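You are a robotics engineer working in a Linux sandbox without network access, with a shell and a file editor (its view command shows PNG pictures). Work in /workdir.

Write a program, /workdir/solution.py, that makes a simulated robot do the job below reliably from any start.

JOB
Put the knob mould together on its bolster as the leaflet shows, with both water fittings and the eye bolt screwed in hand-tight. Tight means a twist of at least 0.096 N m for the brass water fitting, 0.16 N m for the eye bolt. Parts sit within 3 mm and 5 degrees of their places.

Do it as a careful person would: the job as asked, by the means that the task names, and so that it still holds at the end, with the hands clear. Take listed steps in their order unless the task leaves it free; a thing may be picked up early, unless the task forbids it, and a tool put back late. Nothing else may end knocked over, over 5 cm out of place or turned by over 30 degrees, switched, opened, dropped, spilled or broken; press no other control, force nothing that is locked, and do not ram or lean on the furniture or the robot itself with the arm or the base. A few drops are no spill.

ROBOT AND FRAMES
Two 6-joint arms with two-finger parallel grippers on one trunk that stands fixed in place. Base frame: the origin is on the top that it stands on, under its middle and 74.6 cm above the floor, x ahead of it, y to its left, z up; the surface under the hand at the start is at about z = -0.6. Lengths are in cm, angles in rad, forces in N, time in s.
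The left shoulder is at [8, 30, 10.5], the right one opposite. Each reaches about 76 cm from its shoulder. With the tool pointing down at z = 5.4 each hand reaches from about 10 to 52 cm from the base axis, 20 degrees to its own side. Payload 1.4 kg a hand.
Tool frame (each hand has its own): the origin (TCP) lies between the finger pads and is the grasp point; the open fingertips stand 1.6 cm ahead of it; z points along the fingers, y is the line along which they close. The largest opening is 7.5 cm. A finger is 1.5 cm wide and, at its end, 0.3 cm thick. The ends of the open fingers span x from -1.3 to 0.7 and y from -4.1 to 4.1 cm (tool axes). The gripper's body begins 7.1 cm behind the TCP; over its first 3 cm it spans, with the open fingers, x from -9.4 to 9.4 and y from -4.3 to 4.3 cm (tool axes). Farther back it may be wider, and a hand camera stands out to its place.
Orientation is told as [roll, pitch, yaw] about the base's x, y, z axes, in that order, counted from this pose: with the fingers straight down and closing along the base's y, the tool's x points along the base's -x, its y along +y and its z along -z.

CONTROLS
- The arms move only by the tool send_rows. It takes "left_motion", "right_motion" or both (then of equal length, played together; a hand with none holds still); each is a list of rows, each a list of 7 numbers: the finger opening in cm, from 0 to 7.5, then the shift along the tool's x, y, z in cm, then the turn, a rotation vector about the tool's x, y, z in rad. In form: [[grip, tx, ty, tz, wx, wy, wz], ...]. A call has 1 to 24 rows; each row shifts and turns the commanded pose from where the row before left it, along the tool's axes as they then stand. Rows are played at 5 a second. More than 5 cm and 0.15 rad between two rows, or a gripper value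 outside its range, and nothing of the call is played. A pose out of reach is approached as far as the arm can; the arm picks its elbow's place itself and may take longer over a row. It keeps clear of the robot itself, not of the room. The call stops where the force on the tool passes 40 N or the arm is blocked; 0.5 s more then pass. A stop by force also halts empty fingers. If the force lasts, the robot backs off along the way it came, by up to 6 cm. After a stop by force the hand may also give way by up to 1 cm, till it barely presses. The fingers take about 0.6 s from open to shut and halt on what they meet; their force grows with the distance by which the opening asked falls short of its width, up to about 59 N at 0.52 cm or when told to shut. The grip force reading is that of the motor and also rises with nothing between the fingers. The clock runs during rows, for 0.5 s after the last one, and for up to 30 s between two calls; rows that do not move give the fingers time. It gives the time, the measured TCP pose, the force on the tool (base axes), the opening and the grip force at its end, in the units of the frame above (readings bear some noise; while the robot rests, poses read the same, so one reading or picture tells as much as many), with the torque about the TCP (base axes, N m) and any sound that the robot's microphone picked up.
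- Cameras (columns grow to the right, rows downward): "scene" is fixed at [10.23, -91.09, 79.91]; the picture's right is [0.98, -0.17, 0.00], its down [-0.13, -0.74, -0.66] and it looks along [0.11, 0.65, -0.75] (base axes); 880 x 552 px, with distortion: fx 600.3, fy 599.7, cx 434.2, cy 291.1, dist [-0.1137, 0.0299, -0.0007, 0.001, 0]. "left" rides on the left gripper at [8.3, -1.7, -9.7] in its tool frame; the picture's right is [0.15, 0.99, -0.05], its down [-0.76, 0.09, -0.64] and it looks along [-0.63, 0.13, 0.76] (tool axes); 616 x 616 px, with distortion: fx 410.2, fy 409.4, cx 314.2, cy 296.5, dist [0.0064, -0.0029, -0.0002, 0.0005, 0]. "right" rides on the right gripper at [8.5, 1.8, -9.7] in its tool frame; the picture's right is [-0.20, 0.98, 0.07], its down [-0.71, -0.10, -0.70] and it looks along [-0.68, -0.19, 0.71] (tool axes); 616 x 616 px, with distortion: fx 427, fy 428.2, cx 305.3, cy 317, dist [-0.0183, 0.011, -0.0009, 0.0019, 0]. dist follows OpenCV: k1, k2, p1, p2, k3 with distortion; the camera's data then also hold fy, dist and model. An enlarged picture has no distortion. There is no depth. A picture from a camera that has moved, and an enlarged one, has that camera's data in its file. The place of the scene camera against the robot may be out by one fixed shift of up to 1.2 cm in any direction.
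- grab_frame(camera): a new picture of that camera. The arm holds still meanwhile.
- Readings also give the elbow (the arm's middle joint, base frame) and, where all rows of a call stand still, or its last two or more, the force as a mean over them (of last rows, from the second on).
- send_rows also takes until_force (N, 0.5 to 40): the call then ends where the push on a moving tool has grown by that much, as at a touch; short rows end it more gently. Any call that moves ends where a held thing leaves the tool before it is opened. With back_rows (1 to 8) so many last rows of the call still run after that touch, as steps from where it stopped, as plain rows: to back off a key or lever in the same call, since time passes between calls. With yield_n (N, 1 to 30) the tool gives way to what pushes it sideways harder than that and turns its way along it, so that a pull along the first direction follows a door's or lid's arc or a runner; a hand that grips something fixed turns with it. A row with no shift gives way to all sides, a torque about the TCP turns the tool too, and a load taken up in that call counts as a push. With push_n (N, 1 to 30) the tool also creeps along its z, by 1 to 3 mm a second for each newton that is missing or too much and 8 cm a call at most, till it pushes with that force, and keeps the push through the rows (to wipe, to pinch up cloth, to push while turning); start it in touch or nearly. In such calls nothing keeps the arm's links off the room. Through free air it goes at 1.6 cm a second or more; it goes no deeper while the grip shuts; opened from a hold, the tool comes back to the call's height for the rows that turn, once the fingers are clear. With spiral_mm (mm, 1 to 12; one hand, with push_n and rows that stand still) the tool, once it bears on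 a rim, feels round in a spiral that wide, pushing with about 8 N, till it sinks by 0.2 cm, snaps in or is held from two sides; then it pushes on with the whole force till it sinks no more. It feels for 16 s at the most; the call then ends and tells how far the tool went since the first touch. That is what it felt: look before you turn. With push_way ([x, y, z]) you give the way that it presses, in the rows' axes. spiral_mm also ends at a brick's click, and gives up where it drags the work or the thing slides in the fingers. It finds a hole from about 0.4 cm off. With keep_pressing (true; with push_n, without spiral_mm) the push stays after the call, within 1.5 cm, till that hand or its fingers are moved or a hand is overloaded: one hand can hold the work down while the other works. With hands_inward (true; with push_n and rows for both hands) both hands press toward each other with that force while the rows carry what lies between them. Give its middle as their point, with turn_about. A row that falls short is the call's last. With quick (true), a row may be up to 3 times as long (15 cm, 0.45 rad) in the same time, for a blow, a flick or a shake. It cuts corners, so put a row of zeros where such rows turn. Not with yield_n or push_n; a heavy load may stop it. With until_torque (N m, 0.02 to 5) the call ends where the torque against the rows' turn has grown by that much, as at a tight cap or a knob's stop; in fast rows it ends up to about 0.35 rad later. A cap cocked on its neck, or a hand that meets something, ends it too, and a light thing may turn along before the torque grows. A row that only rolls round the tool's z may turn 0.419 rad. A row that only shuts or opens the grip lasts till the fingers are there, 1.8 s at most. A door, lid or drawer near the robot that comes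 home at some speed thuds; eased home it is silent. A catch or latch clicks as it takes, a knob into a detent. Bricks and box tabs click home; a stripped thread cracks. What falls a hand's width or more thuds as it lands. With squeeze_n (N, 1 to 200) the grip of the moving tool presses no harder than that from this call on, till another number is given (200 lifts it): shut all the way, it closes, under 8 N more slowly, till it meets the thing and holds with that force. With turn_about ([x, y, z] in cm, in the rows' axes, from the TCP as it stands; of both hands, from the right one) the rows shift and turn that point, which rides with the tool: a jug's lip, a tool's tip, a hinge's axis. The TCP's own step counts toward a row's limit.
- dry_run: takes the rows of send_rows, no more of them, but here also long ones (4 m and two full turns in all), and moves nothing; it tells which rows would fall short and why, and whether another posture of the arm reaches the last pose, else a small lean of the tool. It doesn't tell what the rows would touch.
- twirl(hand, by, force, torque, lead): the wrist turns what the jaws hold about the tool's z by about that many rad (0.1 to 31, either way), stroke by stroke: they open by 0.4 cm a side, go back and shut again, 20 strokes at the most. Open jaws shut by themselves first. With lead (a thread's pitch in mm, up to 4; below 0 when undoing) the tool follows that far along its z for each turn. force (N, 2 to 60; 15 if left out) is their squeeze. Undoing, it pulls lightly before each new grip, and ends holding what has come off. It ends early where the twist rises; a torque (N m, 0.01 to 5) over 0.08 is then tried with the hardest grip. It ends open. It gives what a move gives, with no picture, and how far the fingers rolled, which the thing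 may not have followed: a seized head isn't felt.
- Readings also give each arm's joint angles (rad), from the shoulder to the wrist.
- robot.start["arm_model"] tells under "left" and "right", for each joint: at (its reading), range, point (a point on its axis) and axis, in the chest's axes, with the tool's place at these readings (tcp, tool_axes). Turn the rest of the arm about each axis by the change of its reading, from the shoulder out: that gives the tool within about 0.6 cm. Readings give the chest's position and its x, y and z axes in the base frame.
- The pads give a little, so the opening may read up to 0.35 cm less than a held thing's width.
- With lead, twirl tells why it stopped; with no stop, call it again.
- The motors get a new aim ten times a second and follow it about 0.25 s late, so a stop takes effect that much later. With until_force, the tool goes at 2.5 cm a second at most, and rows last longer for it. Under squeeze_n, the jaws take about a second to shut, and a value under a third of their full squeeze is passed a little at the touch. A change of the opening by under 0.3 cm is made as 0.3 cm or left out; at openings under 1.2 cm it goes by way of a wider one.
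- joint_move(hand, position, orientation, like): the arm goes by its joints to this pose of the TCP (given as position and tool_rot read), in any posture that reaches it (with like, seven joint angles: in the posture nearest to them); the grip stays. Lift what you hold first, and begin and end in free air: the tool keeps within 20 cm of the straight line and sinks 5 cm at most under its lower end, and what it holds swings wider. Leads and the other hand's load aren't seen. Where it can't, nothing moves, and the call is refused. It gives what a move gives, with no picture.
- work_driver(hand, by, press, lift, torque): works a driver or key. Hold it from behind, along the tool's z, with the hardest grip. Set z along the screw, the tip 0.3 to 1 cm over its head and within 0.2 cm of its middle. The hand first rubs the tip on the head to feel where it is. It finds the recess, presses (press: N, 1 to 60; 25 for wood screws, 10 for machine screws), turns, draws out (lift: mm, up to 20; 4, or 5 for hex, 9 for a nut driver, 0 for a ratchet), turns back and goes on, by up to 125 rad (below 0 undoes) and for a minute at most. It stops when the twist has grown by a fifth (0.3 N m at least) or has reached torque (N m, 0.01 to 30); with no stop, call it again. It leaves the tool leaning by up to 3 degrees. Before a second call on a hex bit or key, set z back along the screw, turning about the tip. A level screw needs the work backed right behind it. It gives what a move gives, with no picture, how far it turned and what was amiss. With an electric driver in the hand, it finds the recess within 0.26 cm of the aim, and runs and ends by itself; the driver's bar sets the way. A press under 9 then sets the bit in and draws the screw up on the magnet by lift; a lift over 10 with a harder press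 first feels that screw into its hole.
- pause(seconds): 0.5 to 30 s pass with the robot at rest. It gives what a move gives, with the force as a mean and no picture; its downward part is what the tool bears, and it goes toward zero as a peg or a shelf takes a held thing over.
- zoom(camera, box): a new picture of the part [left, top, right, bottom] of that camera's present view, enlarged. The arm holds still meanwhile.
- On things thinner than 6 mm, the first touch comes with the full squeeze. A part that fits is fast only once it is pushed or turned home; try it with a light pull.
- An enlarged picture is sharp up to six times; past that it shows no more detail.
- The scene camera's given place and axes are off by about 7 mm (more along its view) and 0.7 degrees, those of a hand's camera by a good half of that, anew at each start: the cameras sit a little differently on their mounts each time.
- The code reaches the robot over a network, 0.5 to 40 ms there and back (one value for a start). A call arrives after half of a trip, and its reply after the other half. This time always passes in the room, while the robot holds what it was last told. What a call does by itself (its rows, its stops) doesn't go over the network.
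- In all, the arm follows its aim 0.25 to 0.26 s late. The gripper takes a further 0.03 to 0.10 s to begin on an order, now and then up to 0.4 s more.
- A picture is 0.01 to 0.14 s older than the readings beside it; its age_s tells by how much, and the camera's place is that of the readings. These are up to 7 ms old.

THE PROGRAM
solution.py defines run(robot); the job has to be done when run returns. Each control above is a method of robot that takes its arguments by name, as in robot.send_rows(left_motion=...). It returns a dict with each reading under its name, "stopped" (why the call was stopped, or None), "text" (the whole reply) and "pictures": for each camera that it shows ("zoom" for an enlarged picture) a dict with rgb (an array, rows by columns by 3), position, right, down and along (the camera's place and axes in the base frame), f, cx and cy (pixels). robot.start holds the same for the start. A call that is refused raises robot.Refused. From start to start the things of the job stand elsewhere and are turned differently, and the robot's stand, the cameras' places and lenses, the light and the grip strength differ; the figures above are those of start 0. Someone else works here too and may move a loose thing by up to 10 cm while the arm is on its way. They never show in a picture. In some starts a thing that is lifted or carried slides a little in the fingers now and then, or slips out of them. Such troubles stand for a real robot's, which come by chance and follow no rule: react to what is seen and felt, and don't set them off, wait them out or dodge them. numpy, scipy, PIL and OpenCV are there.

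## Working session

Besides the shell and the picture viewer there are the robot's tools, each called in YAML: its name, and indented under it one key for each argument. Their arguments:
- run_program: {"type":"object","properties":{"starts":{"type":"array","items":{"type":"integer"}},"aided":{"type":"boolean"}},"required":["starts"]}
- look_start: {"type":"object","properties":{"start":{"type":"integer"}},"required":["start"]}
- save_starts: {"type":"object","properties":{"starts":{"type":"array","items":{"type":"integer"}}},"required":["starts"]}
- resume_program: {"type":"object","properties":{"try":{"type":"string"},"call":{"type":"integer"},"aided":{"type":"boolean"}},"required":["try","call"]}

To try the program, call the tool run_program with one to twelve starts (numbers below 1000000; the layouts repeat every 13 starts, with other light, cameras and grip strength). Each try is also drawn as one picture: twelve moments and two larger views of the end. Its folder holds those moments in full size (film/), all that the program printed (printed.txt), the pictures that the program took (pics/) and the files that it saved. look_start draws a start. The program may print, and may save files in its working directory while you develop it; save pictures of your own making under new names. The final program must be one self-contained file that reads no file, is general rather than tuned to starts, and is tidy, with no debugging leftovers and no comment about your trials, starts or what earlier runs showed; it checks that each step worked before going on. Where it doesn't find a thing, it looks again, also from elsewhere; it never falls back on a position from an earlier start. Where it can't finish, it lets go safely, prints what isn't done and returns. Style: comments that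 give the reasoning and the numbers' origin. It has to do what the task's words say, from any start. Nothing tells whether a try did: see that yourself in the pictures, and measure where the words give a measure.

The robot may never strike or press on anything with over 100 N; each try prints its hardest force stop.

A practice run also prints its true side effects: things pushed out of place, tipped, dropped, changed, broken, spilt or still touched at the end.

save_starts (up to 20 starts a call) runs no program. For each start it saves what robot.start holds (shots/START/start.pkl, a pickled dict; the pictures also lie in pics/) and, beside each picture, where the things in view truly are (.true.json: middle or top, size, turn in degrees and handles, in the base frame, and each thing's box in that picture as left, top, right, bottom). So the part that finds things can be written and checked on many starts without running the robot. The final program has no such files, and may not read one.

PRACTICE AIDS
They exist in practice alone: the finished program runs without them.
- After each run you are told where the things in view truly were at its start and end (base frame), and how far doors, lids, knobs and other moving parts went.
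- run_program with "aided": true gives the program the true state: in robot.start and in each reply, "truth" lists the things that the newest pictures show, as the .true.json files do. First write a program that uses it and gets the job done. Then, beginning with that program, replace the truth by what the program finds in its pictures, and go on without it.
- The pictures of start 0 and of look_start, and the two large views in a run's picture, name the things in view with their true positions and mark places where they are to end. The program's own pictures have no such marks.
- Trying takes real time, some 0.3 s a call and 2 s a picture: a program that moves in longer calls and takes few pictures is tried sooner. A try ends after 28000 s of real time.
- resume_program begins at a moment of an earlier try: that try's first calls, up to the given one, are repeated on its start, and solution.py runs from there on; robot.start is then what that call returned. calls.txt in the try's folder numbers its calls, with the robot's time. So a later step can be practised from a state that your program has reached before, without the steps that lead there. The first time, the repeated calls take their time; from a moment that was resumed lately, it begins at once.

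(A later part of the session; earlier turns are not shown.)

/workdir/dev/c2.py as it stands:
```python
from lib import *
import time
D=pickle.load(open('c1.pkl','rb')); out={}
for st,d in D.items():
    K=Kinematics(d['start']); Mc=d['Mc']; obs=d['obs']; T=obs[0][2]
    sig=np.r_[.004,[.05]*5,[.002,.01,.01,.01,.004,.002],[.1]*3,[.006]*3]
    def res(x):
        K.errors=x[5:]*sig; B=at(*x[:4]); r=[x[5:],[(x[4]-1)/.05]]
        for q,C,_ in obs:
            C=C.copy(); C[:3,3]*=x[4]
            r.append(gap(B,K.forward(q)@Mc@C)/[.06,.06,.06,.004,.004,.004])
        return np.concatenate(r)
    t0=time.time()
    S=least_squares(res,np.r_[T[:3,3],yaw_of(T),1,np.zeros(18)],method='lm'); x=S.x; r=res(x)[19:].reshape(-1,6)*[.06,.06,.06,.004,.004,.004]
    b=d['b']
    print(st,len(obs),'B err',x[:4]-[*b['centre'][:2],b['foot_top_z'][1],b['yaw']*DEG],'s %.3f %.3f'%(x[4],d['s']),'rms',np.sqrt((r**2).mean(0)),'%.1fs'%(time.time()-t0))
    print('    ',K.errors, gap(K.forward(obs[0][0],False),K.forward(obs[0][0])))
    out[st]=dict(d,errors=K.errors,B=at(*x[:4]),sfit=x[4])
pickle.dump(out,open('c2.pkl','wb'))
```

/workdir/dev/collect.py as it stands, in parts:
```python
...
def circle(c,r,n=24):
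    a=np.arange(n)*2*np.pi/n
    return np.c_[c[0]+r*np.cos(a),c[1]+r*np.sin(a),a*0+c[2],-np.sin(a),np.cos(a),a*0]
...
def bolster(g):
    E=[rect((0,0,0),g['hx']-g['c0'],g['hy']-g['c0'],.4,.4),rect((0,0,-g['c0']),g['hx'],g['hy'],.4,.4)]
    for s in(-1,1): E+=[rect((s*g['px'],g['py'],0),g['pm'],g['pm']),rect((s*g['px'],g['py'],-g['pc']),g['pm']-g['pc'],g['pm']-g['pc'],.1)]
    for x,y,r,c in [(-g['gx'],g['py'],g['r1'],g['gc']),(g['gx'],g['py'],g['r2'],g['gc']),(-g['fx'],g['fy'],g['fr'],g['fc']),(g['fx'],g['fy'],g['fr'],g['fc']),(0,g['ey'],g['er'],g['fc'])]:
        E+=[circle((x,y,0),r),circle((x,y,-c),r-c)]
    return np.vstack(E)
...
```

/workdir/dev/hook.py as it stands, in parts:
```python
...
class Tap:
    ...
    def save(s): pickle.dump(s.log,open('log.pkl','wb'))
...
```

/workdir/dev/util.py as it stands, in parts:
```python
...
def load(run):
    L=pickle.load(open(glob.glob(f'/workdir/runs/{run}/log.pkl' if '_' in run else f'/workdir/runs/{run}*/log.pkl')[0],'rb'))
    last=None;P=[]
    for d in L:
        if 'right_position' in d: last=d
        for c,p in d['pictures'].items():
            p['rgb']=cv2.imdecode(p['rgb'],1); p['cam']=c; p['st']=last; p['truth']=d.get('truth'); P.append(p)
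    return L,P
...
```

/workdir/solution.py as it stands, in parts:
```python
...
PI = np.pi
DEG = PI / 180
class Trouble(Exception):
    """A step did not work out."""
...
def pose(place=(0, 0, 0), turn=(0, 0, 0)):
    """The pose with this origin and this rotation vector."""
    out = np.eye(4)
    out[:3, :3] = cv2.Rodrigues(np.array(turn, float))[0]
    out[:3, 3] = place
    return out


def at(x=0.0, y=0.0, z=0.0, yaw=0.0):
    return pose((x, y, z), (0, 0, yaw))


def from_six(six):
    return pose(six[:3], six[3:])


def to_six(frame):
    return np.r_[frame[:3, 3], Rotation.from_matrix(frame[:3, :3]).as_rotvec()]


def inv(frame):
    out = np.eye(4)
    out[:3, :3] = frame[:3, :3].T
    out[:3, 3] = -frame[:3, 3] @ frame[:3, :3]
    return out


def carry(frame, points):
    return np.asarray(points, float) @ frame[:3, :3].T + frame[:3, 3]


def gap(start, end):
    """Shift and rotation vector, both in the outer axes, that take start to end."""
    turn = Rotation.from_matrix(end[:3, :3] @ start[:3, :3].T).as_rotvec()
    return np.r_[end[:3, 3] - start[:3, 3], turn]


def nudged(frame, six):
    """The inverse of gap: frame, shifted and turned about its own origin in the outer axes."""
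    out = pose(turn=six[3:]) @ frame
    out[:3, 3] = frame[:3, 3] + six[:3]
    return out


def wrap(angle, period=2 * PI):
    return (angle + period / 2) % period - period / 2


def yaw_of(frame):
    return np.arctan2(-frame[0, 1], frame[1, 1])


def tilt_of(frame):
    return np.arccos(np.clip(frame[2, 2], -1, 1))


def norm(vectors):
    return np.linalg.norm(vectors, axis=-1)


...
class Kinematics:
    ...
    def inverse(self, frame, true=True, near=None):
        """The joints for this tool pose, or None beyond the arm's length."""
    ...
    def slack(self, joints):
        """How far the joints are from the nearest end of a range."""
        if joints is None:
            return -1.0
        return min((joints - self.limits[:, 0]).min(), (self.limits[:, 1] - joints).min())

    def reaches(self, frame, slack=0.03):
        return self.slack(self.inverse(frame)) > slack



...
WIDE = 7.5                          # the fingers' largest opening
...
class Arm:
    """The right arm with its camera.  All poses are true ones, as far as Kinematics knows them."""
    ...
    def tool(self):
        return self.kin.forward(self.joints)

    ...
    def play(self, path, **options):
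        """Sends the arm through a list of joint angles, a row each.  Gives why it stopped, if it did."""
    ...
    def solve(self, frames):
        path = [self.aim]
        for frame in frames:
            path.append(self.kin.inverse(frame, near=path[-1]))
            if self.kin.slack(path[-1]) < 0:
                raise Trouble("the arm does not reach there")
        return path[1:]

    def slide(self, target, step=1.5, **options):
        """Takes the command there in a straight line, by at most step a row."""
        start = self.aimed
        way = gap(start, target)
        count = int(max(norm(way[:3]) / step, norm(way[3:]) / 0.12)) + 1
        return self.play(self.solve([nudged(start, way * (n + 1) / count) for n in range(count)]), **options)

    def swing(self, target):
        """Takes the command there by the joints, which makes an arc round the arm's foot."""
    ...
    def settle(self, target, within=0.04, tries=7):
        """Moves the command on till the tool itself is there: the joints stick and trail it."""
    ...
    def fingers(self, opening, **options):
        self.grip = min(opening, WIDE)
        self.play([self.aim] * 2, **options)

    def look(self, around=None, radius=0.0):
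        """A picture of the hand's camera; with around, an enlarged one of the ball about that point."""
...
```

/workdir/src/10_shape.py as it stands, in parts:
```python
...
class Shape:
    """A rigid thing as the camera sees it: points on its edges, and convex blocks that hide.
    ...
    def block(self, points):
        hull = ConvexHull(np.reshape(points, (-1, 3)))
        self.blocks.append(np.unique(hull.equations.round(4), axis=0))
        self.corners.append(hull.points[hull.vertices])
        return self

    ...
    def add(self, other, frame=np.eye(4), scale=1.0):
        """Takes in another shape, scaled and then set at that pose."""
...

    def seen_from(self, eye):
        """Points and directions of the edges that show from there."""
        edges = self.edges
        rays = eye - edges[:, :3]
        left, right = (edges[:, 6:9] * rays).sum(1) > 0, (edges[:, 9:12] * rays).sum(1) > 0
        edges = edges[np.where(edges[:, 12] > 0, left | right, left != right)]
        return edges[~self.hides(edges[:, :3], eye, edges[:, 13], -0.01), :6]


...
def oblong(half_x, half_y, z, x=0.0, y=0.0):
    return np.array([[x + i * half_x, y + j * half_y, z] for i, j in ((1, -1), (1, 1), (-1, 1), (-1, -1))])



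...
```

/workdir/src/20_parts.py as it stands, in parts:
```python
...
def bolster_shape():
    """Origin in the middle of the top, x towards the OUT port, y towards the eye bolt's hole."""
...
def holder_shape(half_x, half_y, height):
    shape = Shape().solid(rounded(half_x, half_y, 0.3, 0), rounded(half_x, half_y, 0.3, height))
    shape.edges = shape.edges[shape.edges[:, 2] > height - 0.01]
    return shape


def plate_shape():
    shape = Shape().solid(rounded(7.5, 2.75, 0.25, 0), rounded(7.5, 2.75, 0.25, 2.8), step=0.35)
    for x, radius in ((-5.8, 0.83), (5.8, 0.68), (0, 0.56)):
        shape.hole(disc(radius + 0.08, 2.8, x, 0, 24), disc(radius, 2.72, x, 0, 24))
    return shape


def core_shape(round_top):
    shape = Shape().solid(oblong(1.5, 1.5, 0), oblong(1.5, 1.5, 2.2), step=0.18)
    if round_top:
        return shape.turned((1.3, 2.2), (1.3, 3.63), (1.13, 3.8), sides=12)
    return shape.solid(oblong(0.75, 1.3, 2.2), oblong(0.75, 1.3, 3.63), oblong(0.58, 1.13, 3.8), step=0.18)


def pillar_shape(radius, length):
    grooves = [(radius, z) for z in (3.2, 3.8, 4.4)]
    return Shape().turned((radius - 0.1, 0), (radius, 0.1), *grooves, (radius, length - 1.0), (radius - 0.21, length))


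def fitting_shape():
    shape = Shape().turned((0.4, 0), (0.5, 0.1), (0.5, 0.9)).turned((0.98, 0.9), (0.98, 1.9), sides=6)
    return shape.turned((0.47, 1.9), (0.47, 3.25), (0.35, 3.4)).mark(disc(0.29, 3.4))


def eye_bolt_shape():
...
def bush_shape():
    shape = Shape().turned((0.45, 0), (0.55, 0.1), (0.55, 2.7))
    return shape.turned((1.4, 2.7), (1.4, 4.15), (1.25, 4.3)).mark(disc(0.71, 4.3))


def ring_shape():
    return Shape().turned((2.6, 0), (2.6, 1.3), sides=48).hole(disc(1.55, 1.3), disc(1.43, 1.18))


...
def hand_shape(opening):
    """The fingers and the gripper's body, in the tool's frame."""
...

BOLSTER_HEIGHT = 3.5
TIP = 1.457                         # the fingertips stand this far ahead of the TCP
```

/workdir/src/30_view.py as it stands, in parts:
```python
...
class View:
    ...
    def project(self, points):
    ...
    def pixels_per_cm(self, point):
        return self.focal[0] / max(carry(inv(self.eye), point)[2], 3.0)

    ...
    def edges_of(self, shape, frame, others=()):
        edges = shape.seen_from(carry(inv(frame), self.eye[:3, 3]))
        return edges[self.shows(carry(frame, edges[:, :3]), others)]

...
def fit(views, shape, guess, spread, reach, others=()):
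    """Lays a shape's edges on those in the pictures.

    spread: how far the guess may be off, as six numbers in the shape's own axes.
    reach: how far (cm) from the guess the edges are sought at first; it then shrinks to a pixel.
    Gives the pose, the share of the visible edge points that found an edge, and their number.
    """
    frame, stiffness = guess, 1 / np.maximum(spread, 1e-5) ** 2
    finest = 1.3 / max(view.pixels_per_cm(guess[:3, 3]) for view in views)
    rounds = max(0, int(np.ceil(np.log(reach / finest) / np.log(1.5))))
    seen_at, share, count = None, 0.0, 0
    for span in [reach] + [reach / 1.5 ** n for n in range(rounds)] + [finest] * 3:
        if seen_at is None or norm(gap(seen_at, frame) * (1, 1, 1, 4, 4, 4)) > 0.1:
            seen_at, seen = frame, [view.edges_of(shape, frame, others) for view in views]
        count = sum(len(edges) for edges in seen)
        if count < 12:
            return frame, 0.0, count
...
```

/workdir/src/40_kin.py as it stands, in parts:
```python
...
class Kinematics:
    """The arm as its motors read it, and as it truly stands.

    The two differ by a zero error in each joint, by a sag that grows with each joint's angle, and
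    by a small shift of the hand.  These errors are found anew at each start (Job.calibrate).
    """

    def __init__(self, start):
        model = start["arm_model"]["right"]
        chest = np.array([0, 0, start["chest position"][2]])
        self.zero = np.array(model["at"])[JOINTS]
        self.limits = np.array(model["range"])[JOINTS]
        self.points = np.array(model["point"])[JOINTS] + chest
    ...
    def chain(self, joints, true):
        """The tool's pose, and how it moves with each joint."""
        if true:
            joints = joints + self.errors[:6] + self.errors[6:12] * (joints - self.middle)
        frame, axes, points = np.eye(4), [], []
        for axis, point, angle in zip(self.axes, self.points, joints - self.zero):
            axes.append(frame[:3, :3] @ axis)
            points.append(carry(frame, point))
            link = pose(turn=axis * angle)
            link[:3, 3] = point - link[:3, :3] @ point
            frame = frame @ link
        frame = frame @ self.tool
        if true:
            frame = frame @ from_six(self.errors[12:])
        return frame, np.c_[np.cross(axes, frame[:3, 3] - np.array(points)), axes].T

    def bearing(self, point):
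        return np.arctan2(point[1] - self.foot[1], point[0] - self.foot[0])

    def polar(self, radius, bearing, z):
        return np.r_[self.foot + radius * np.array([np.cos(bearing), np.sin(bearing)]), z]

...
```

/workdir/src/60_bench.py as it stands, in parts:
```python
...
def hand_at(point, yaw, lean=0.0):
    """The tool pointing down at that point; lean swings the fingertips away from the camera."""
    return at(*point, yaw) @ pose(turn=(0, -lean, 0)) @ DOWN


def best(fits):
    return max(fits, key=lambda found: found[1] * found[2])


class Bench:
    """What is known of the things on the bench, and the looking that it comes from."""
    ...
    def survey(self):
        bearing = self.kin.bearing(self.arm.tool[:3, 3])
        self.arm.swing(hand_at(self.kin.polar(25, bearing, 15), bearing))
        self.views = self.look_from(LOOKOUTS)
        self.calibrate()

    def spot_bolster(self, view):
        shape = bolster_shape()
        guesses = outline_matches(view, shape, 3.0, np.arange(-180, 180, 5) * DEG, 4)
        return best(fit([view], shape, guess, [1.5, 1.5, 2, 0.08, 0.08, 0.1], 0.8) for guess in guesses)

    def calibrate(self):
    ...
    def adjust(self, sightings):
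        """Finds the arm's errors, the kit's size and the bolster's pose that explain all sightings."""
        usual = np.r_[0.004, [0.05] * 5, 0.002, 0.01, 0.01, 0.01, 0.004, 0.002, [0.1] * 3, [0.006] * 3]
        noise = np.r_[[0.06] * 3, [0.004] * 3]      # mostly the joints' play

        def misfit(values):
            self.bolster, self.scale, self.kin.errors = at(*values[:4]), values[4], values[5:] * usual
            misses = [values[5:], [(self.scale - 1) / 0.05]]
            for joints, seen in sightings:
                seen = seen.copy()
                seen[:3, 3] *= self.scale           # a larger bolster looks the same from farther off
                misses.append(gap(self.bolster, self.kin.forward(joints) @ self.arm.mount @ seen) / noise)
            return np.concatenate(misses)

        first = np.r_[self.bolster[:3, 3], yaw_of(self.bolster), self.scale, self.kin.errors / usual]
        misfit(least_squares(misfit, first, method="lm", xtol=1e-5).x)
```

```bash
cd /workdir && python - <<'E'
p='src/40_kin.py'; s=open(p).read()
s=s.replace('''    The two differ by a zero error in each joint, by a sag that grows with each joint's angle, and
    by a small shift of the hand.  These errors are found anew at each start (Job.calibrate).''','''    The two differ by a zero error in each joint, a small shift of the hand and a tilt of the arm's
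    foot.  These 6 + 6 + 2 errors are found anew at each start (Bench.calibrate).''')
s=s.replace("np.zeros(18)","np.zeros(14)")
s=s.replace('''        if true:
            joints = joints + self.errors[:6] + self.errors[6:12] * (joints - self.middle)
        frame, axes, points = np.eye(4), [], []
        for axis, point, angle in zip(self.axes, self.points, joints - self.zero):''','''        errors = self.errors * true
        frame, axes, points = pose(turn=(*errors[12:], 0)), [], []
        for axis, point, angle in zip(self.axes, self.points, joints + errors[:6] - self.zero):''')
s=s.replace('''        frame = frame @ self.tool
        if true:
            frame = frame @ from_six(self.errors[12:])
''','''        frame = frame @ self.tool @ from_six(errors[6:12])
''')
open(p,'w').write(s)
p='src/60_bench.py'; s=open(p).read()
s=s.replace("usual = np.r_[0.004, [0.05] * 5, 0.002, 0.01, 0.01, 0.01, 0.004, 0.002, [0.1] * 3, [0.006] * 3]",
"""usual = np.r_[0, 0.02, np.zeros(11), -0.02]      # the arm sags at the shoulder, its foot leans back
        spread = np.r_[0.004, 0.03, [0.05] * 4, [0.1] * 3, [0.006] * 3, 0.01, 0.008]""")
s=s.replace("values[5:] * usual","usual + values[5:] * spread").replace("self.kin.errors / usual","(self.kin.errors - usual) / spread")
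open(p,'w').write(s)
p='dev/c2.py'; s=open(p).read()
import re
s=re.sub(r"sig=.*","sig=np.r_[0.004, 0.03, [0.05] * 4, [0.1] * 3, [0.006] * 3, 0.01, 0.008]; us=np.r_[0, 0.02, np.zeros(11), -0.02]",s).replace("x[5:]*sig","us+x[5:]*sig").replace("np.zeros(18)","np.zeros(14)").replace("[19:]","[15:]")
open(p,'w').write(s)
E
cd dev; python c2.py | cut -c1-130
cat > e3.py <<'E'
def run(robot):
    tap=Tap(robot)
    try: main(tap)
    finally: tap.save()
def main(robot):
    b=[t for t in robot.start['truth'] if t['name']=='mould bolster'][0]
    arm=Arm(robot); K=arm.kin; B=at(*b['centre'][:2],b['foot_top_z'][1],b['yaw']*DEG)
    az=K.bearing(arm.tool[:3,3]); arm.swing(hand_at(K.polar(25,az,15),az)); arm.grip=0; S=[]
    for xy,turn in(((0,-4),0),((2,4),1.4)):
        p=carry(B,(*xy,1.6)); T=hand_at(p,K.bearing(p)+turn); arm.swing(at(z=7)@T); arm.slide(T)
        for d in [(0,0,-.5),(0,0,-1),(0,0,-1.5),(0,0,-2),(0,0,-2.5),(.7,0,-2),(-.7,0,-2),(0,.7,-2),(0,-.7,-2),(0,0,-2,.06,0,0),(0,0,-2,-.06,0,0),(0,0,-2,0,.06,0),(0,0,-2,0,-.06,0),(0,0,-1)]:
            arm.slide(nudged(T,np.r_[d,0,0,0][:6]),.25); arm.play([arm.aim]*4)
            J=K.chain(arm.joints,False)[1]; S.append((arm.aim-arm.joints,-J.T@np.r_[arm.force/100,arm.torque]))
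            if turn==0: print(d,gap(T,arm.tool),arm.force,arm.torque)
        arm.slide(at(z=7)@T)
    S=np.array(S); print('K',np.array([(np.polyfit(S[:,0,j],S[:,1,j],1)[0],np.corrcoef(S[:,0,j],S[:,1,j])[0,1]) for j in range(6)]).T)
E
cd ..; cat src/*.py dev/hook.py dev/e3.py > solution.py
```

```text
0 10 B err [-1.056 -0.525  0.481 -0.026] s 0.977 0.972 rms [0.04  0.032 0.021 0.001 0.001 0.003] 0.2s
     [ 0.     0.004  0.008  0.035  0.034 -0.045 -0.046 -0.016 -0.049  0.    -0.002 -0.    -0.    -0.019] [-1.186 -0.822  0.44  -0.
1 10 B err [-0.736 -0.39  -0.008 -0.011] s 1.070 1.066 rms [0.047 0.048 0.013 0.002 0.001 0.004] 0.2s
     [-0.     0.007  0.016  0.01   0.012 -0.046 -0.046 -0.024 -0.06   0.002 -0.    -0.     0.002 -0.016] [-0.638 -0.635 -0.016 -0.
2 10 B err [-1.25   0.08   0.359  0.002] s 0.968 0.963 rms [0.046 0.025 0.016 0.002 0.002 0.003] 0.2s
     [-0.     0.006  0.008  0.036 -0.009  0.02  -0.024 -0.008 -0.06  -0.001 -0.006  0.     0.004 -0.021] [-1.308 -0.14   0.385 -0.
3 10 B err [ 1.891 -0.346  0.029 -0.008] s 1.051 1.050 rms [0.018 0.041 0.023 0.002 0.001 0.003] 0.2s
     [-0.     0.014 -0.007 -0.077  0.029  0.017 -0.014 -0.005 -0.039 -0.001  0.001  0.     0.002 -0.017] [ 1.88  -0.417  0.055 -0.
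13 10 B err [-1.075 -0.503  0.426 -0.026] s 0.980 0.972 rms [0.054 0.038 0.022 0.002 0.003 0.004] 0.2s
     [ 0.     0.006  0.011  0.03   0.032 -0.047 -0.021 -0.007 -0.044  0.    -0.006 -0.001 -0.    -0.022] [-1.2   -0.796  0.403 -0.
5 10 B err [-0.403 -0.02   0.195 -0.005] s 1.012 1.009 rms [0.038 0.045 0.024 0.002 0.001 0.003] 0.2s
     [-0.     0.008  0.005  0.004  0.004  0.029 -0.041 -0.033 -0.026  0.001 -0.002  0.001  0.004 -0.019] [-0.401 -0.048  0.223 -0.
6 10 B err [-0.481  0.084  0.319  0.003] s 1.044 1.041 rms [0.032 0.04  0.04  0.002 0.001 0.003] 0.2s
     [ 0.     0.006  0.01   0.002  0.01   0.066 -0.034  0.037  0.049 -0.005 -0.005  0.    -0.002 -0.022] [-0.597  0.085  0.319 -0.
7 10 B err [-2.259 -0.227  0.131 -0.016] s 1.078 1.072 rms [0.054 0.042 0.018 0.002 0.003 0.005] 0.2s
     [-0.     0.006  0.02   0.062  0.029  0.06  -0.026 -0.012 -0.079 -0.001 -0.001  0.001  0.003 -0.018] [-2.09  -0.198  0.245 -0.
10 10 B err [-0.551 -0.465  0.064 -0.002] s 1.021 1.016 rms [0.051 0.046 0.027 0.001 0.002 0.003] 0.2s
     [-0.     0.011  0.012  0.001  0.007 -0.073 -0.004 -0.023 -0.017 -0.001 -0.003 -0.001  0.002 -0.022] [-0.499 -0.545  0.15  -0.
11 10 B err [-1.321  0.083  0.151  0.005] s 1.010 1.006 rms [0.05  0.048 0.021 0.001 0.001 0.003] 0.2s
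     [-0.     0.006  0.022  0.021 -0.008  0.006 -0.001 -0.018 -0.03  -0.002  0.001  0.     0.002 -0.022] [-1.272 -0.27   0.162 -0.
12 10 B err [-1.059 -0.085  0.403 -0.012] s 0.974 0.969 rms [0.039 0.037 0.027 0.002 0.002 0.003] 0.2s
     [ 0.     0.006  0.015  0.021 -0.006 -0.042 -0.004 -0.019 -0.066  0.     0.002 -0.    -0.003 -0.021] [-1.152 -0.155  0.378 -0.
17 8 B err [-0.212 -0.357  0.117 -0.018] s 1.064 1.059 rms [0.027 0.019 0.019 0.003 0.001 0.003] 0.2s
     [-0.     0.006  0.017 -0.015  0.025  0.012 -0.045 -0.012 -0.044 -0.001 -0.002  0.     0.001 -0.022] [-0.161 -0.371  0.046 -0.
```

run_program:
  starts: [5]
  aided: true

```text
start 5: the program ran to its end; ended at 81 s after 63 calls; force stops 0; side effects: none; picture: runs/012_start5/film.png
truly, at the start (base frame, cm): thick guide pillar middle [23.0, -8.6, 3.2], turned -91.0 degrees; thin guide pillar middle [29.0, -8.8, 2.8], turned -91.0 degrees; round knob core middle [46.5, -1.3, 1.6], turned -93.0 degrees; oblong cap core middle [46.4, -14.7, 1.6], turned 13.0 degrees; cavity plate middle [15.2, -47.3, 1.1], turned -75.0 degrees; sprue bush middle [30.9, -40.5, 2.2], turned -91.0 degrees; locating ring middle [36.1, -59.9, 0.3], turned -129.0 degrees; brass water fitting middle [29.2, -2.7, 2.1], turned -91.0 degrees; brass water fitting middle [23.1, -2.6, 2.1], turned -91.0 degrees; eye bolt middle [30.7, -46.1, 4.3], turned -91.0 degrees; crate middle [42.1, 31.3, 3.0], turned -7.0 degrees; mould bolster middle [32.7, -26.6, 1.4], turned -98.0 degrees; leaflet middle [62.4, -26.0, 13.9], turned -91.0 degrees; crate middle [70.7, 25.4, 5.4], turned -97.0 degrees
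truly, at the end (base frame, cm): thick guide pillar middle [23.0, -8.6, 3.2], turned -91.0 degrees; thin guide pillar middle [29.0, -8.8, 2.8], turned -91.0 degrees; round knob core middle [46.5, -1.3, 1.6], turned -93.0 degrees; oblong cap core middle [46.4, -14.7, 1.6], turned 13.0 degrees; sprue bush middle [30.9, -40.5, 2.2], turned -91.0 degrees; locating ring middle [36.1, -59.9, 0.3], turned -129.0 degrees; brass water fitting middle [29.2, -2.7, 2.1], turned -91.0 degrees; brass water fitting middle [23.1, -2.6, 2.1], turned -91.0 degrees; eye bolt middle [30.7, -46.1, 4.3], turned -91.0 degrees; crate middle [42.1, 31.3, 3.0], turned -7.0 degrees; mould bolster middle [32.7, -26.6, 1.4], turned -98.0 degrees; leaflet middle [62.4, -26.0, 13.9], turned -91.0 degrees; crate middle [70.7, 25.4, 5.4], turned -97.0 degrees
(0, 0, -0.5) [ 0.091 -0.057 -0.04   0.002 -0.002 -0.003] [ 0.9 -1.   2.9] [0.02 0.03 0.03]
(0, 0, -1) [ 0.091 -0.057 -0.06   0.003 -0.004 -0.003] [ 1.4 -0.4  7.5] [-0.01  0.06 -0.01]
(0, 0, -1.5) [ 0.091 -0.027 -0.08   0.002 -0.003 -0.001] [ 1.1 -1.1 12.9] [0.   0.04 0.01]
(0, 0, -2) [ 0.101 -0.047 -0.11   0.003 -0.004 -0.003] [ 1.1 -0.6 16.8] [ 0.    0.06 -0.01]
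(0, 0, -2.5) [ 0.081 -0.037 -0.13   0.004 -0.011 -0.001] [ 0.9  0.5 20.9] [ 0.01  0.13 -0.02]
(0.7, 0, -2) [ 0.141 -0.087 -0.12   0.001  0.007 -0.002] [-1.4  0.5 13.1] [ 0.02 -0.07 -0.01]
(-0.7, 0, -2) [ 0.031 -0.027 -0.06   0.008 -0.032 -0.001] [ 0.6  0.2 16.2] [0.03 0.05 0.  ]
(0, 0.7, -2) [ 0.021  0.073 -0.09  -0.019 -0.023  0.003] [ 0.1 -0.7 15.2] [-0.02  0.13  0.05]
(0, -0.7, -2) [ 0.081 -0.237 -0.1    0.013 -0.016 -0.001] [ 1.5  0.5 16.7] [-0.04  0.13 -0.02]
(0, 0, -2, 0.06, 0, 0) [ 0.081 -0.157 -0.07   0.053 -0.017 -0.005] [ 1.3  0.6 15.3] [-0.07  0.15  0.01]
(0, 0, -2, -0.06, 0, 0) [ 0.061  0.013 -0.09  -0.049 -0.023  0.002] [ 0.7  1.  15.1] [-0.02  0.11  0.03]
(0, 0, -2, 0, 0.06, 0) [ 0.141 -0.117 -0.11  -0.009  0.032  0.006] [ 0.4 -1.4 14.2] [ 0.02 -0.08 -0.03]
(0, 0, -2, 0, -0.06, 0) [-0.009 -0.057 -0.06   0.006 -0.073  0.003] [-1.   0.1 16.1] [0.01 0.07 0.01]
(0, 0, -1) [ 0.091 -0.097 -0.04  -0.004 -0.019  0.002] [1.1 0.  6.8] [-0.02  0.06 -0.04]
K [[44.162 51.993 64.666  8.949  5.73   5.928]
 [ 0.681  0.688  0.931  0.758  0.399  0.77 ]]
```

```bash
cd /workdir
python - <<'E'
p='src/20_parts.py'; s=open(p).read()
s=s.replace('''BOLSTER_HEIGHT = 3.5''','''def hand_bulk(opening):
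    """All of the hand that may run into something: with the finger rails and the camera."""
    shape = hand_shape(opening).block([oblong(9.4, 4.3, z) for z in (-7.1, -12)])
    return shape.block([oblong(3, 3, z, 9, 1.8) for z in (-7.5, -13)])


class Part:
    """One part of the mould.  Its origin is the middle of its foot."""

    def __init__(self, name, shape, scale, seat, entry, tips, grips, turns, twist=0.0):
        self.name = name
        self.shape = Shape().add(shape, scale=scale)
        self.seat = scale * np.array(seat)      # its place, in the bolster's frame
        self.entry = scale * entry              # the height of its foot as it begins to engage there
        self.tips = scale * tips                # the fingertips' height over its foot, when held
        self.grips = [(yaw * DEG, scale * width) for yaw, width in grips]
        self.turns = np.arange(0, 360, turns) * DEG     # the ways round in which it fits
        self.twist = twist                      # N m that make it tight, if it has a thread
        corners = np.vstack(self.shape.corners)
        self.corners = corners[ConvexHull(corners).vertices]
        self.height = corners[:, 2].max()
        self.middle = np.array([0, 0, self.height / 2])
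        self.radius = norm(corners - self.middle).max()
        self.pose = None
        self.done = False


def every(step, width, first=0):
    return [(yaw, width) for yaw in range(first, 360, step)]


def parts_in_order(scale):
    """The leaflet's steps 2 to 8; step 1 is the bolster, which stands ready."""
    return [
        Part("IN water fitting", fitting_shape(), scale, (-5, -5.2, -0.9), 0, 1.15, every(60, 1.7), 15, 0.096),
        Part("OUT water fitting", fitting_shape(), scale, (5, -5.2, -0.9), 0, 1.15, every(60, 1.7), 15, 0.096),
        Part("eye bolt", eye_bolt_shape(), scale, (0, 5.2, -1.3), 0, 2.2, every(180, 0.8), 15, 0.16),
        Part("round core", core_shape(True), scale, (-2.5, 0, -2.2), 0, 2.5, every(30, 2.51, 15), 90),
        Part("oblong core", core_shape(False), scale, (2.5, 0, -2.2), 0, 2.5,
             every(180, 2.6) + every(180, 1.5, 90), 180),
        Part("thick pillar", pillar_shape(0.8, 6.4), scale, (-5.8, 0, -2.5), 0, 3.2, every(30, 1.6), 15),
        Part("thin pillar", pillar_shape(0.65, 5.7), scale, (5.8, 0, -2.5), 0, 2.9, every(30, 1.3), 15),
        Part("cavity plate", plate_shape(), scale, (0, 0, 0), 4.2, 1.2, every(180, 5.5), 360),
        Part("sprue bush", bush_shape(), scale, (0, 0, 0.1), 2.8, 3.1, every(30, 2.8), 15),
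        Part("locating ring", ring_shape(), scale, (0, 0, 2.8), 4.4, 0.35, every(30, 5.2), 15),
    ]


BOLSTER_HEIGHT = 3.5''').replace("Job.calibrate","Bench.calibrate")
open(p,'w').write(s)
p='src/10_shape.py'; s=open(p).read()
s=s.replace('''    def seen_from(self''','''    def distance(self, points):
        """About how far the nearest of these points is from the shape; below 0 inside it."""
        return min((points @ planes[:, :3].T + planes[:, 3]).max(1).min(initial=99) for planes in self.blocks)

    def seen_from(self''')
open(p,'w').write(s)
p='src/30_view.py'; s=open(p).read()
s=s.replace("finest = 1.3 / max(view.pixels_per_cm(guess[:3, 3]) for view in views)","finest = max(0.035, 1.3 / max(view.pixels_per_cm(guess[:3, 3]) for view in views))")
s=s.replace("it then shrinks to a pixel.","it then shrinks to a pixel,\n    or to the third of a millimetre to which the shapes are known.")
open(p,'w').write(s)
p='src/60_bench.py'; s=open(p).read()
s=s.replace("        self.calibrate()\n","""        self.calibrate()
        self.mould = Shape().add(bolster_shape(), scale=self.scale)     # grows with each part
        self.parts = parts_in_order(self.scale)
        self.holders = []
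        self.find_parts()
""")
s=s.rstrip('\n')+'''

    def things(self, but=None):
        """Shape and pose of everything whose place is known."""
        known = [(self.mould, self.bolster)] + self.holders
        known += [(part.shape, part.pose) for part in self.parts if part.pose is not None and not part.done]
        return [(shape, frame) for shape, frame in known if shape is not but]

    def obstacles(self, but=None):
        return np.vstack([carry(frame, shape.edges[::2, :3]) for shape, frame in self.things(but)])

    def refind(self, part):
        """Looks closely at a part that stands about where it was.  Tells whether it is there."""
        view = self.arm.look(carry(part.pose, part.middle), part.radius + 1.5)
        others = self.things(part.shape)
        found, share, _ = best(fit([view], part.shape, at(dx, dy) @ part.pose, [0.5, 0.5, 0.3, 0.006, 0.006, 0.1], 0.3, others)
                               for dx in (-.3, 0, .3) for dy in (-.3, 0, .3))
        part.pose = at(*found[:3, 3], yaw_of(found))
        return True

    def refind_mould(self):
        view = self.arm.look()
        found, share, _ = fit([view], self.mould, self.bolster, [0.3, 0.3, 0.3, 0.01, 0.01, 0.02], 0.3, self.things(self.mould))
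        self.bolster = found

'''
open(p,'w').write(s)
E
cat > src/70_job.py <<'E'

# --------------------------------------------------------------------------------------- job

def raised(frame, height):
    return at(z=height) @ frame


class Job:
    def __init__(self, robot):
        self.arm = Arm(robot)
        self.kin = self.arm.kin
        self.bench = Bench(self.arm)
        self.load = None            # the part in the fingers
        self.held = None            # its pose in the tool's frame

    # ---- getting about

    def within_reach(self, frame):
        """That pose, leant outward as far as the wrist needs to get there; None if it can't."""
        bearing = self.kin.bearing(frame[:3, 3])
        for lean in np.arange(0, 1.0, 0.05):
            leant = nudged(frame, np.r_[0, 0, 0, lean * np.sin(bearing), -lean * np.cos(bearing), 0])
            if self.kin.reaches(leant):
                return leant
        return None

    def travel(self, target):
        """Up, over everything that stands on the way, and down to the target."""
        arm, kin = self.arm, self.kin
        ends = [arm.aimed, target]
        radii = [norm(end[:2, 3] - kin.foot) for end in ends]
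        bearings = [kin.bearing(end[:3, 3]) for end in ends]
        inner = np.minimum(radii, 32)       # the leaflet and the crates stand farther out
        corners = [(radii[0], bearings[0]), (inner[0], bearings[0]), (inner[1], bearings[1]), (radii[1], bearings[1])]
        route = np.array([kin.polar(*spot, 0)[:2] for a, b in zip(corners, corners[1:]) for spot in np.linspace(a, b, 25)])
        lowest = np.array([[0.7, 0, TIP], [-0.6, 0, TIP]])
        if self.load:
            lowest = np.vstack([lowest, carry(self.held, self.load.corners)])
        hang = max((-lowest @ end[2, :3]).max() for end in ends)
        points = self.bench.obstacles(self.load and self.load.shape)
        aside = norm(points[:, None, :2] - route).min(1) - max(4.5, norm(lowest[:, :2]).max()) - 1
        # Beside the route things may stand higher, as the hand widens upward at 45 degrees for 6 cm.
        tops = (points[:, 2] - np.clip(aside, 0, 6))[aside < 10]
        level = tops.max(initial=self.bench.table + 4.5) + 1.2 + hang
        stops = []
        for (radius, bearing), end in zip(corners, np.repeat(ends, 2, axis=0)):
            end[:3, 3] = kin.polar(radius, bearing, max(level, end[2, 3]))
            stops.append(self.within_reach(end))
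        stops.append(self.within_reach(target))
        if any(stop is None for stop in stops):
            raise Trouble("the arm does not reach there")
        for stop, move in zip(stops, (arm.slide, arm.swing, arm.swing, arm.swing, arm.slide)):
            if norm(gap(arm.aimed, stop)) > 0.01 and move(stop):
                raise Trouble("the arm was stopped on its way")

    def cost(self, frame, opening, obstacles):
        """How awkward it is to have the hand there."""
        joints = self.kin.inverse(frame)
        if self.kin.slack(joints) < 0.05 or not self.kin.reaches(raised(frame, 2.5)):
            return np.inf
        room = hand_bulk(opening).distance(carry(inv(frame), obstacles[obstacles[:, 2] > frame[2, 3] - TIP]))
        return 0.3 * joints[5] ** 2 + 3 * max(0, 1.5 - room) ** 2

    def seat_for(self, part, held, width):
        """The cost and the pose on the bolster of the best way round to put in a part held so."""
        obstacles = self.bench.obstacles(part.shape)
        seats = [at(*part.seat, turn) for turn in part.turns]
        return min(((self.cost(self.bench.bolster @ seat @ inv(held), width + 0.8, obstacles), seat) for seat in seats),
                   key=lambda choice: choice[0])

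    def grasp_for(self, part):
        """The best pose of the tool in the part's frame, and the width that the fingers meet."""
        obstacles, choices = self.bench.obstacles(part.shape), []
        for yaw, width in part.grips:
            for lean in np.arange(0, 0.61, 0.1):
                grasp = hand_at((0, 0, part.tips + 0.67 * np.sin(lean)), yaw, lean) @ at(z=-TIP)
                cost = self.cost(part.pose @ grasp, width + 1.6, obstacles)
                if cost < np.inf:
                    choices.append((cost + 5 * lean + min(self.seat_for(part, inv(grasp), width)[0], 100), grasp, width))
                    break
        if not choices:
            raise Trouble("it is out of reach")
        return min(choices, key=lambda choice: choice[0])[1:]

    # ---- picking up

    def fetch(self, part):
        arm, bench = self.arm, self.bench
        grasp, width = self.grasp_for(part)
        over = part.height - part.tips + 0.5
        arm.grip = WIDE
        self.travel(raised(part.pose @ grasp, over + 2))
        bench.refind(part)
        arm.grip = min(width + 1.6, WIDE)
        arm.slide(self.within_reach(raised(part.pose @ grasp, over)), 0.7)
        bench.refind(part)
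        arm.slide(raised(part.pose @ grasp, 0.2), 0.6)
        arm.settle(part.pose @ grasp, 0.07)
        self.held = inv(arm.tool) @ part.pose
        self.held[1, 3] = 0
        arm.fingers(0, squeeze_n=200)
        if abs(arm.opening - width + 0.1) > 0.35:
            raise Trouble("the fingers did not close on it")
        self.load = part
        arm.slide(self.within_reach(raised(arm.aimed, 3.2)), 0.6)
        self.regard()

    def regard(self):
        """Measures how the load sits in the fingers."""
        arm, part = self.arm, self.load
        view = arm.look(carry(arm.tool @ self.held, part.middle), part.radius + 1)
        found, share, _ = fit([view], part.shape, arm.tool @ self.held, [0.2, 0.2, 0.2, 0.02, 0.02, 0.03], 0.25)
        self.held, part.pose = inv(arm.tool) @ found, found

    # ---- putting in

    def insert(self, part):
        arm, bench = self.arm, self.bench
        cost, seat = self.seat_for(part, self.held, arm.opening)
        depth = part.entry - part.seat[2]

        def goal(height):
            return bench.bolster @ raised(seat, height) @ inv(self.held)

        def proud():
            return (inv(bench.bolster @ seat) @ arm.tool @ self.held)[2, 3]

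        self.travel(goal(depth + 1.2))
        for _ in range(3):
            self.regard()
            bench.refind_mould()
            arm.slide(goal(depth + 0.5), 0.5)
            arm.settle(goal(depth + 0.4), 0.1)
            part.pose = arm.tool @ self.held
            bench.refind_mould()
            arm.settle(goal(depth + 0.15))
            while gap(arm.aimed, arm.tool)[2] < (0.6 if proud() > depth - 0.25 or part.twist else 1.5):
                arm.slide(raised(arm.aimed, -0.2 if proud() > depth - 0.3 else -0.4), 0.2)
            if proud() < depth - 0.25:
                return
            arm.slide(goal(depth + 0.7), 0.5)
        raise Trouble("it did not go in")

    def wind(self, axis, angle, sink=0.0, step=0.12, **options):
        """Turns the commanded pose about the upright through axis, clockwise, sinking meanwhile."""
        arm = self.arm
        count = int(abs(angle) / step) + 1
        start = at(*-axis) @ arm.aimed
        shares = np.arange(1, count + 1) / count
        return arm.play(arm.solve([at(*axis) @ at(z=-sink * share, yaw=-angle * share) @ start for share in shares]), **options)

    def screw(self, part):
        arm, bench = self.arm, self.bench
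        axis = carry(bench.bolster, part.seat)
        period, width = part.grips[1]
        for _ in range(20):
            angle = 1.9 - arm.aim[5]
            if self.wind(axis, angle, 0.1 * angle / (2 * PI), until_torque=0.08, squeeze_n=15):
                if self.tighten(part, axis):
                    return
            self.unload()
            arm.fingers(2 * norm(part.corners[:, :2]).max() + 1.2)
            self.wind(axis, -period * np.floor((arm.aim[5] + 1.9) / period))
            bench.refind(part)
            yaw = yaw_of(arm.tool) + wrap(yaw_of(part.pose) - yaw_of(arm.tool), period)
            arm.settle(hand_at(carry(part.pose, (0, 0, part.tips + TIP)), yaw), 0.08)
            self.load, self.held = part, inv(arm.tool) @ part.pose
            arm.fingers(0, squeeze_n=15)
            arm.slide(raised(arm.aimed, -0.3))
        raise Trouble("it did not get tight")

    def unload(self):
        """Takes the push off the load, which now stands by itself."""
        arm = self.arm
        self.load.pose, self.load = arm.tool @ self.held, None
        arm.slide(arm.tool, 0.5)

    def let_go(self, part):
        arm = self.arm
        self.unload()
        arm.fingers(arm.opening + 0.9)
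        arm.slide(raised(arm.aimed, part.height - part.tips + 1), 0.7)
        arm.fingers(WIDE)

    def mount(self, part):
        self.fetch(part)
        self.insert(part)
        if part.twist:
            self.screw(part)
        self.let_go(part)
        self.bench.refind_mould()
        self.bench.refind(part)
        self.bench.mould.add(part.shape, inv(self.bench.bolster) @ part.pose)
        part.done = True

E
cat > dev/hook.py <<'E'

# ---- dev hook
import pickle, json, os, time, traceback, builtins
np.set_printoptions(precision=3,suppress=True,linewidth=200)
LOG=open('dev.txt','w',buffering=1); TAP=[None]
def log(*a): builtins.print('%4d'%(TAP[0].n if TAP[0] else 0),*a,file=LOG)
def short(r): return [l for l in r['text'].split('\n') if l and not l.startswith(('left_','right','chest','clock','truth'))]
class Tap:
    def __init__(s,robot):
        s.r=robot; s.start=robot.start; s.Refused=robot.Refused; s.log=[]; s.n=0; s.rec('start',{},robot.start); TAP[0]=s
    def rec(s,name,k,r):
        d=dict(r); d['pictures']={c:{a:(v if a!='rgb' else cv2.imencode('.png',v)[1]) for a,v in p.items()} for c,p in r.get('pictures',{}).items()}
        d['call']=name; d['args']=k; s.log.append(d); s.last=r
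    def __getattr__(s,name):
        def f(**k):
            flush(); r=getattr(s.r,name)(**k); s.n+=1; s.rec(name,k,r)
            if name not in('zoom','grab_frame') and short(r): log('   [%s]'%name,short(r))
            return r
        return f
    def save(s): flush(); pickle.dump(s.log,open('log.pkl','wb')); pickle.dump(FITLOG,open('fits.pkl','wb'))
def drawv(v,items,others=()):
    im=np.clip(v.image[:,:,::-1]*1.2,0,255).astype(np.uint8).copy()
    for sh,T in items:
        for u in v.project(carry(T,v.edges_of(sh,T,others)[:,:3])):
            cv2.circle(im,tuple(np.round(u*8).astype(int).tolist()),9,(255,0,255),-1,cv2.LINE_AA,3)
    return im[::-1,::-1]
FITS=[]; FITLOG=[]; _fit=fit; CTX=['']; NAME=['']
def fit(views,shape,guess,spread,reach,others=()):
    r=_fit(views,shape,guess,spread,reach,others)
    if CTX[-1] in('refind','regard','refind_mould'): FITS.append((r,views[0],shape,others,CTX[-1]))
    return r
def flush():
    if FITS:
        r,v,sh,o,c=max(FITS,key=lambda f:f[0][1]*f[0][2]); FITS.clear()
        cv2.imwrite('d%04d_%s.jpg'%(TAP[0].n,c),drawv(v,[(sh,r[0])],o)); FITLOG.append(dict(n=TAP[0].n,ctx=c,name=NAME[0],eye=v.eye,T=r[0],share=r[1],mount=JOB[0].arm.mount,opening=JOB[0].arm.opening,scale=JOB[0].bench.scale))
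def share(): return 'share %.2f/%d'%max(FITS,key=lambda f:f[0][1]*f[0][2])[0][1:] if FITS else ''
JOB=[None]
def around(cls,name,before=None,after=None):
    f=getattr(cls,name)
    def g(s,*a,**k):
        CTX.append(name); b=before(s,*a) if before else None
        try: r=f(s,*a,**k)
        except Trouble as e: log('!!',name,e); raise
        finally: CTX.pop()
        if after: after(s,b,r,*a)
        return r
    setattr(cls,name,g)
def truth(name):
    key={'IN':'brass','OUT':'brass'}.get(name.split()[0],name.split()[0]); T=TAP[0].last.get('truth') or []
    b=[t for t in T if t['name']=='mould bolster']
    if b:
        b=b[0]; B=inv(at(*b['centre'][:2],b['foot_top_z'][1],b['yaw']*DEG)); s=(b['size'][0]+b['size'][1])/32
        return [(carry(B,(*t['centre'][:2],t['foot_top_z'][0]))/s,round(t['yaw']-b['yaw']),t['tilt']) for t in T if key in t['name']]
def _init(s,*a): JOB[0]=s
around(Job,'__init__',_init)
def _m(s,p): NAME[0]=p.name; log('=====',p.name,'clock',[d['clock'] for d in TAP[0].log if 'clock' in d][-1],'cpu %.0f'%time.process_time())
around(Job,'mount',_m,lambda s,b,r,p:log('DONE',p.name,to_six(inv(s.bench.bolster@at(*p.seat))@p.pose),truth(p.name)))
for n in('fetch','insert','screw','let_go'): around(Job,n,lambda s,*a:log('--',CTX[-1]))
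around(Job,'grasp_for',None,lambda s,b,r,p:log('grasp',s.kin.inverse(p.pose@r[0]),'lean %.2f'%(PI-tilt_of(r[0])),r[1]))
around(Job,'regard',lambda s:s.held,lambda s,b,r:log('regard',gap(b,s.held),share(),'op',s.arm.opening))
around(Bench,'refind',lambda s,p,*a:p.pose,lambda s,b,r,p,*a:log('refind',r,p.pose is not None and gap(b,p.pose),share()))
around(Bench,'refind_mould',lambda s:s.bolster,lambda s,b,r:log('mould',gap(b,s.bolster),share()))
around(Bench,'calibrate',None,lambda s,b,r:log('scale',s.scale,s.kin.errors,to_six(s.bolster)))
def _p(s,b,r,*a):
    j=JOB[0]
    if j.load and CTX[-1] in('insert','screw','tighten','lower'):
        log('    at',to_six(inv(j.bench.bolster@at(*j.load.seat))@s.tool@j.held),'lead',gap(s.tool,s.aimed),'F',s.force,'M',s.torque[2],s.opening,r or '')
around(Arm,'play',None,_p)
E
cat > dev/e4.py <<'E'
def find_parts(be):
    lay=json.load(open('/workdir/dev/lay.json')); s=be.scale
    b=[t for t in TAP[0].start['truth'] if t['name']=='mould bolster'][0]
    L=[l for l in lay.values() if any(t['centre']==b['centre'] for t in l)][0]
    X=be.bolster@inv(at(*b['centre'][:2],b['foot_top_z'][1],b['yaw']*DEG))
    for p in be.parts:
        key={'IN':'brass','OUT':'brass'}.get(p.name.split()[0],p.name.split()[0]); t=[t for t in L if key in t['name']][p.name.startswith('OUT')]
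        p.pose=X@at(*t['centre'][:2],t['foot_top_z'][0],t['yaw']*DEG)
    for idx,dims in(((0,1,5,6),(5.6,5.6,1.6)),((2,8),(5.6,2.3,3.1))):
        c=np.mean([be.parts[i].pose[:2,3] for i in idx],0); be.holders.append((Shape().add(holder_shape(*dims),scale=s),at(*c,be.table,yaw_of(be.parts[idx[0]].pose))))
Bench.find_parts=find_parts
def tighten(job,part,axis):
    arm=job.arm; arm.fingers(0,squeeze_n=200); hi=0
    for k in range(40):
        if arm.aim[5]>2.0: return False
        job.wind(axis,.025); hi=max(hi,arm.torque[2])
        if hi>(.25 if part.name.startswith('IN') else 1.5): return True
        if k>10 and hi<.08: return False
    return True
Job.tighten=tighten
def run(robot):
    tap=Tap(robot)
    try:
        job=Job(tap); job.bench.survey()
        for p in job.bench.parts: job.mount(p)
    finally: tap.save()
E
cat src/*.py dev/hook.py dev/e4.py > solution.py; cd dev; python -c "
from lib import *
for k,l in lay.items():
    if not l: continue
    b=[t for t in l if t['name']=='mould bolster'][0];p=[t for t in l if t['name']=='cavity plate'][0]
    f=lambda t:np.arctan2(t['centre'][1]+30,t['centre'][0]-6)-t['yaw']*DEG
    print(k,'%.2f %.2f'%(f(b),f(p)),end=' | ')
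parts_in_order(1.)
"
```

```text
3 1.97 0.23 | 10 1.79 1.01 | 7 1.76 -0.61 | 5 1.84 0.23 | 4 1.84 0.46 | 9 1.64 0.97 | 0 1.68 0.80 | 1 1.95 0.60 | 2 1.81 0.75 | 11 1.87 0.99 | 12 1.87 -0.01 | 6 1.46 0.60 | 
```

run_program:
  starts: [10,5]
  aided: true

```text
start 10: the program crashed; ended at 996 s after 722 calls; force stops 0; side effects: none; picture: runs/013_start10/film.png
truly, at the start (base frame, cm): thick guide pillar middle [24.1, -5.4, 3.5], turned -84.0 degrees; thin guide pillar middle [30.2, -4.7, 3.1], turned -84.0 degrees; round knob core middle [44.5, 4.1, 1.8], turned -64.0 degrees; oblong cap core middle [42.4, -1.6, 1.8], turned 43.0 degrees; cavity plate middle [19.5, -42.7, 1.3], turned -101.0 degrees; sprue bush middle [35.9, -35.9, 2.5], turned -84.0 degrees; locating ring middle [32.3, -51.6, 0.6], turned -92.0 degrees; brass water fitting middle [29.5, 1.3, 2.3], turned -84.0 degrees; brass water fitting middle [23.5, 0.7, 2.3], turned -84.0 degrees; eye bolt middle [36.5, -41.6, 4.5], turned -84.0 degrees; crate middle [37.4, 36.7, 3.6], turned 3.0 degrees; crate middle [67.5, 29.1, 5.9], turned -84.0 degrees; crate middle [46.4, -71.5, 3.6], turned -22.0 degrees; mould bolster middle [34.5, -22.5, 1.7], turned -88.0 degrees
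truly, at the end (base frame, cm): thick guide pillar middle [24.1, -5.4, 3.5], turned -84.0 degrees; thin guide pillar middle [30.2, -4.7, 3.1], turned -84.0 degrees; round knob core middle [34.4, -20.0, 3.2], turned -88.0 degrees; oblong cap core middle [38.4, 2.7, 1.8], turned 45.0 degrees; cavity plate middle [19.5, -42.7, 1.3], turned -101.0 degrees; sprue bush middle [35.9, -35.9, 2.5], turned -84.0 degrees; locating ring middle [32.3, -51.6, 0.6], turned -92.0 degrees; brass water fitting middle [29.0, -17.7, 4.3], turned -49.0 degrees; brass water fitting middle [29.4, -27.8, 4.3], turned -78.0 degrees; eye bolt middle [39.8, -22.3, 4.9], turned 82.0 degrees; crate middle [37.4, 36.7, 3.6], turned 3.0 degrees; mould bolster middle [34.5, -22.5, 1.7], turned -88.0 degrees; crate middle [67.5, 29.1, 5.9], turned -84.0 degrees; leaflet middle [59.9, -25.6, 12.3], turned -77.0 degrees
Traceback (most recent call last):
  File "solution.py", line 1112, in run
    for p in job.bench.parts: job.mount(p)
                              ~~~~~~~~~^^^
  File "solution.py", line 1061, in g
    try: r=f(s,*a,**k)
           ~^^^^^^^^^^
  File "solution.py", line 1010, in mount
    self.fetch(part)
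    ~~~~~~~~~~^^^^^^
  File "solution.py", line 1061, in g
    try: r=f(s,*a,**k)
           ~^^^^^^^^^^
  File "solution.py", line 927, in fetch
    raise Trouble("the fingers did not close on it")
<run_path>.Trouble: the fingers did not close on it

start 5: the program crashed; ended at 878 s after 657 calls; force stops 0; side effects: km core cap is still touched; picture: runs/013_start5/film.png
truly, at the start (base frame, cm): thick guide pillar middle [23.0, -8.6, 3.2], turned -91.0 degrees; thin guide pillar middle [29.0, -8.8, 2.8], turned -91.0 degrees; round knob core middle [46.5, -1.3, 1.6], turned -93.0 degrees; oblong cap core middle [46.4, -14.7, 1.6], turned 13.0 degrees; cavity plate middle [15.2, -47.3, 1.1], turned -75.0 degrees; sprue bush middle [30.9, -40.5, 2.2], turned -91.0 degrees; locating ring middle [36.1, -59.9, 0.3], turned -129.0 degrees; brass water fitting middle [29.2, -2.7, 2.1], turned -91.0 degrees; brass water fitting middle [23.1, -2.6, 2.1], turned -91.0 degrees; eye bolt middle [30.7, -46.1, 4.3], turned -91.0 degrees; crate middle [42.1, 31.3, 3.0], turned -7.0 degrees; mould bolster middle [32.7, -26.6, 1.4], turned -98.0 degrees; leaflet middle [62.4, -26.0, 13.9], turned -91.0 degrees; crate middle [70.7, 25.4, 5.4], turned -97.0 degrees
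truly, at the end (base frame, cm): thick guide pillar middle [23.0, -8.6, 3.2], turned -91.0 degrees; thin guide pillar middle [29.0, -8.8, 2.8], turned -91.0 degrees; round knob core middle [33.0, -24.1, 2.9], turned -98.0 degrees; oblong cap core middle [46.3, -14.6, 1.6], turned 13.0 degrees; cavity plate middle [15.2, -47.3, 1.1], turned -75.0 degrees; sprue bush middle [30.9, -40.5, 2.2], turned -91.0 degrees; brass water fitting middle [28.2, -20.9, 4.0], turned -1.0 degrees; brass water fitting middle [26.8, -30.9, 4.0], turned -30.0 degrees; eye bolt middle [37.9, -27.3, 4.7], turned 43.0 degrees; crate middle [42.1, 31.3, 3.0], turned -7.0 degrees; mould bolster middle [32.7, -26.6, 1.4], turned -98.0 degrees; leaflet middle [62.4, -26.0, 13.9], turned -91.0 degrees; crate middle [70.7, 25.4, 5.4], turned -97.0 degrees
Traceback (most recent call last):
  File "solution.py", line 1112, in run
    for p in job.bench.parts: job.mount(p)
                              ~~~~~~~~~^^^
  File "solution.py", line 1061, in g
    try: r=f(s,*a,**k)
           ~^^^^^^^^^^
  File "solution.py", line 1010, in mount
    self.fetch(part)
    ~~~~~~~~~~^^^^^^
  File "solution.py", line 1061, in g
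    try: r=f(s,*a,**k)
           ~^^^^^^^^^^
  File "solution.py", line 927, in fetch
    raise Trouble("the fingers did not close on it")
<run_path>.Trouble: the fingers did not close on it
```

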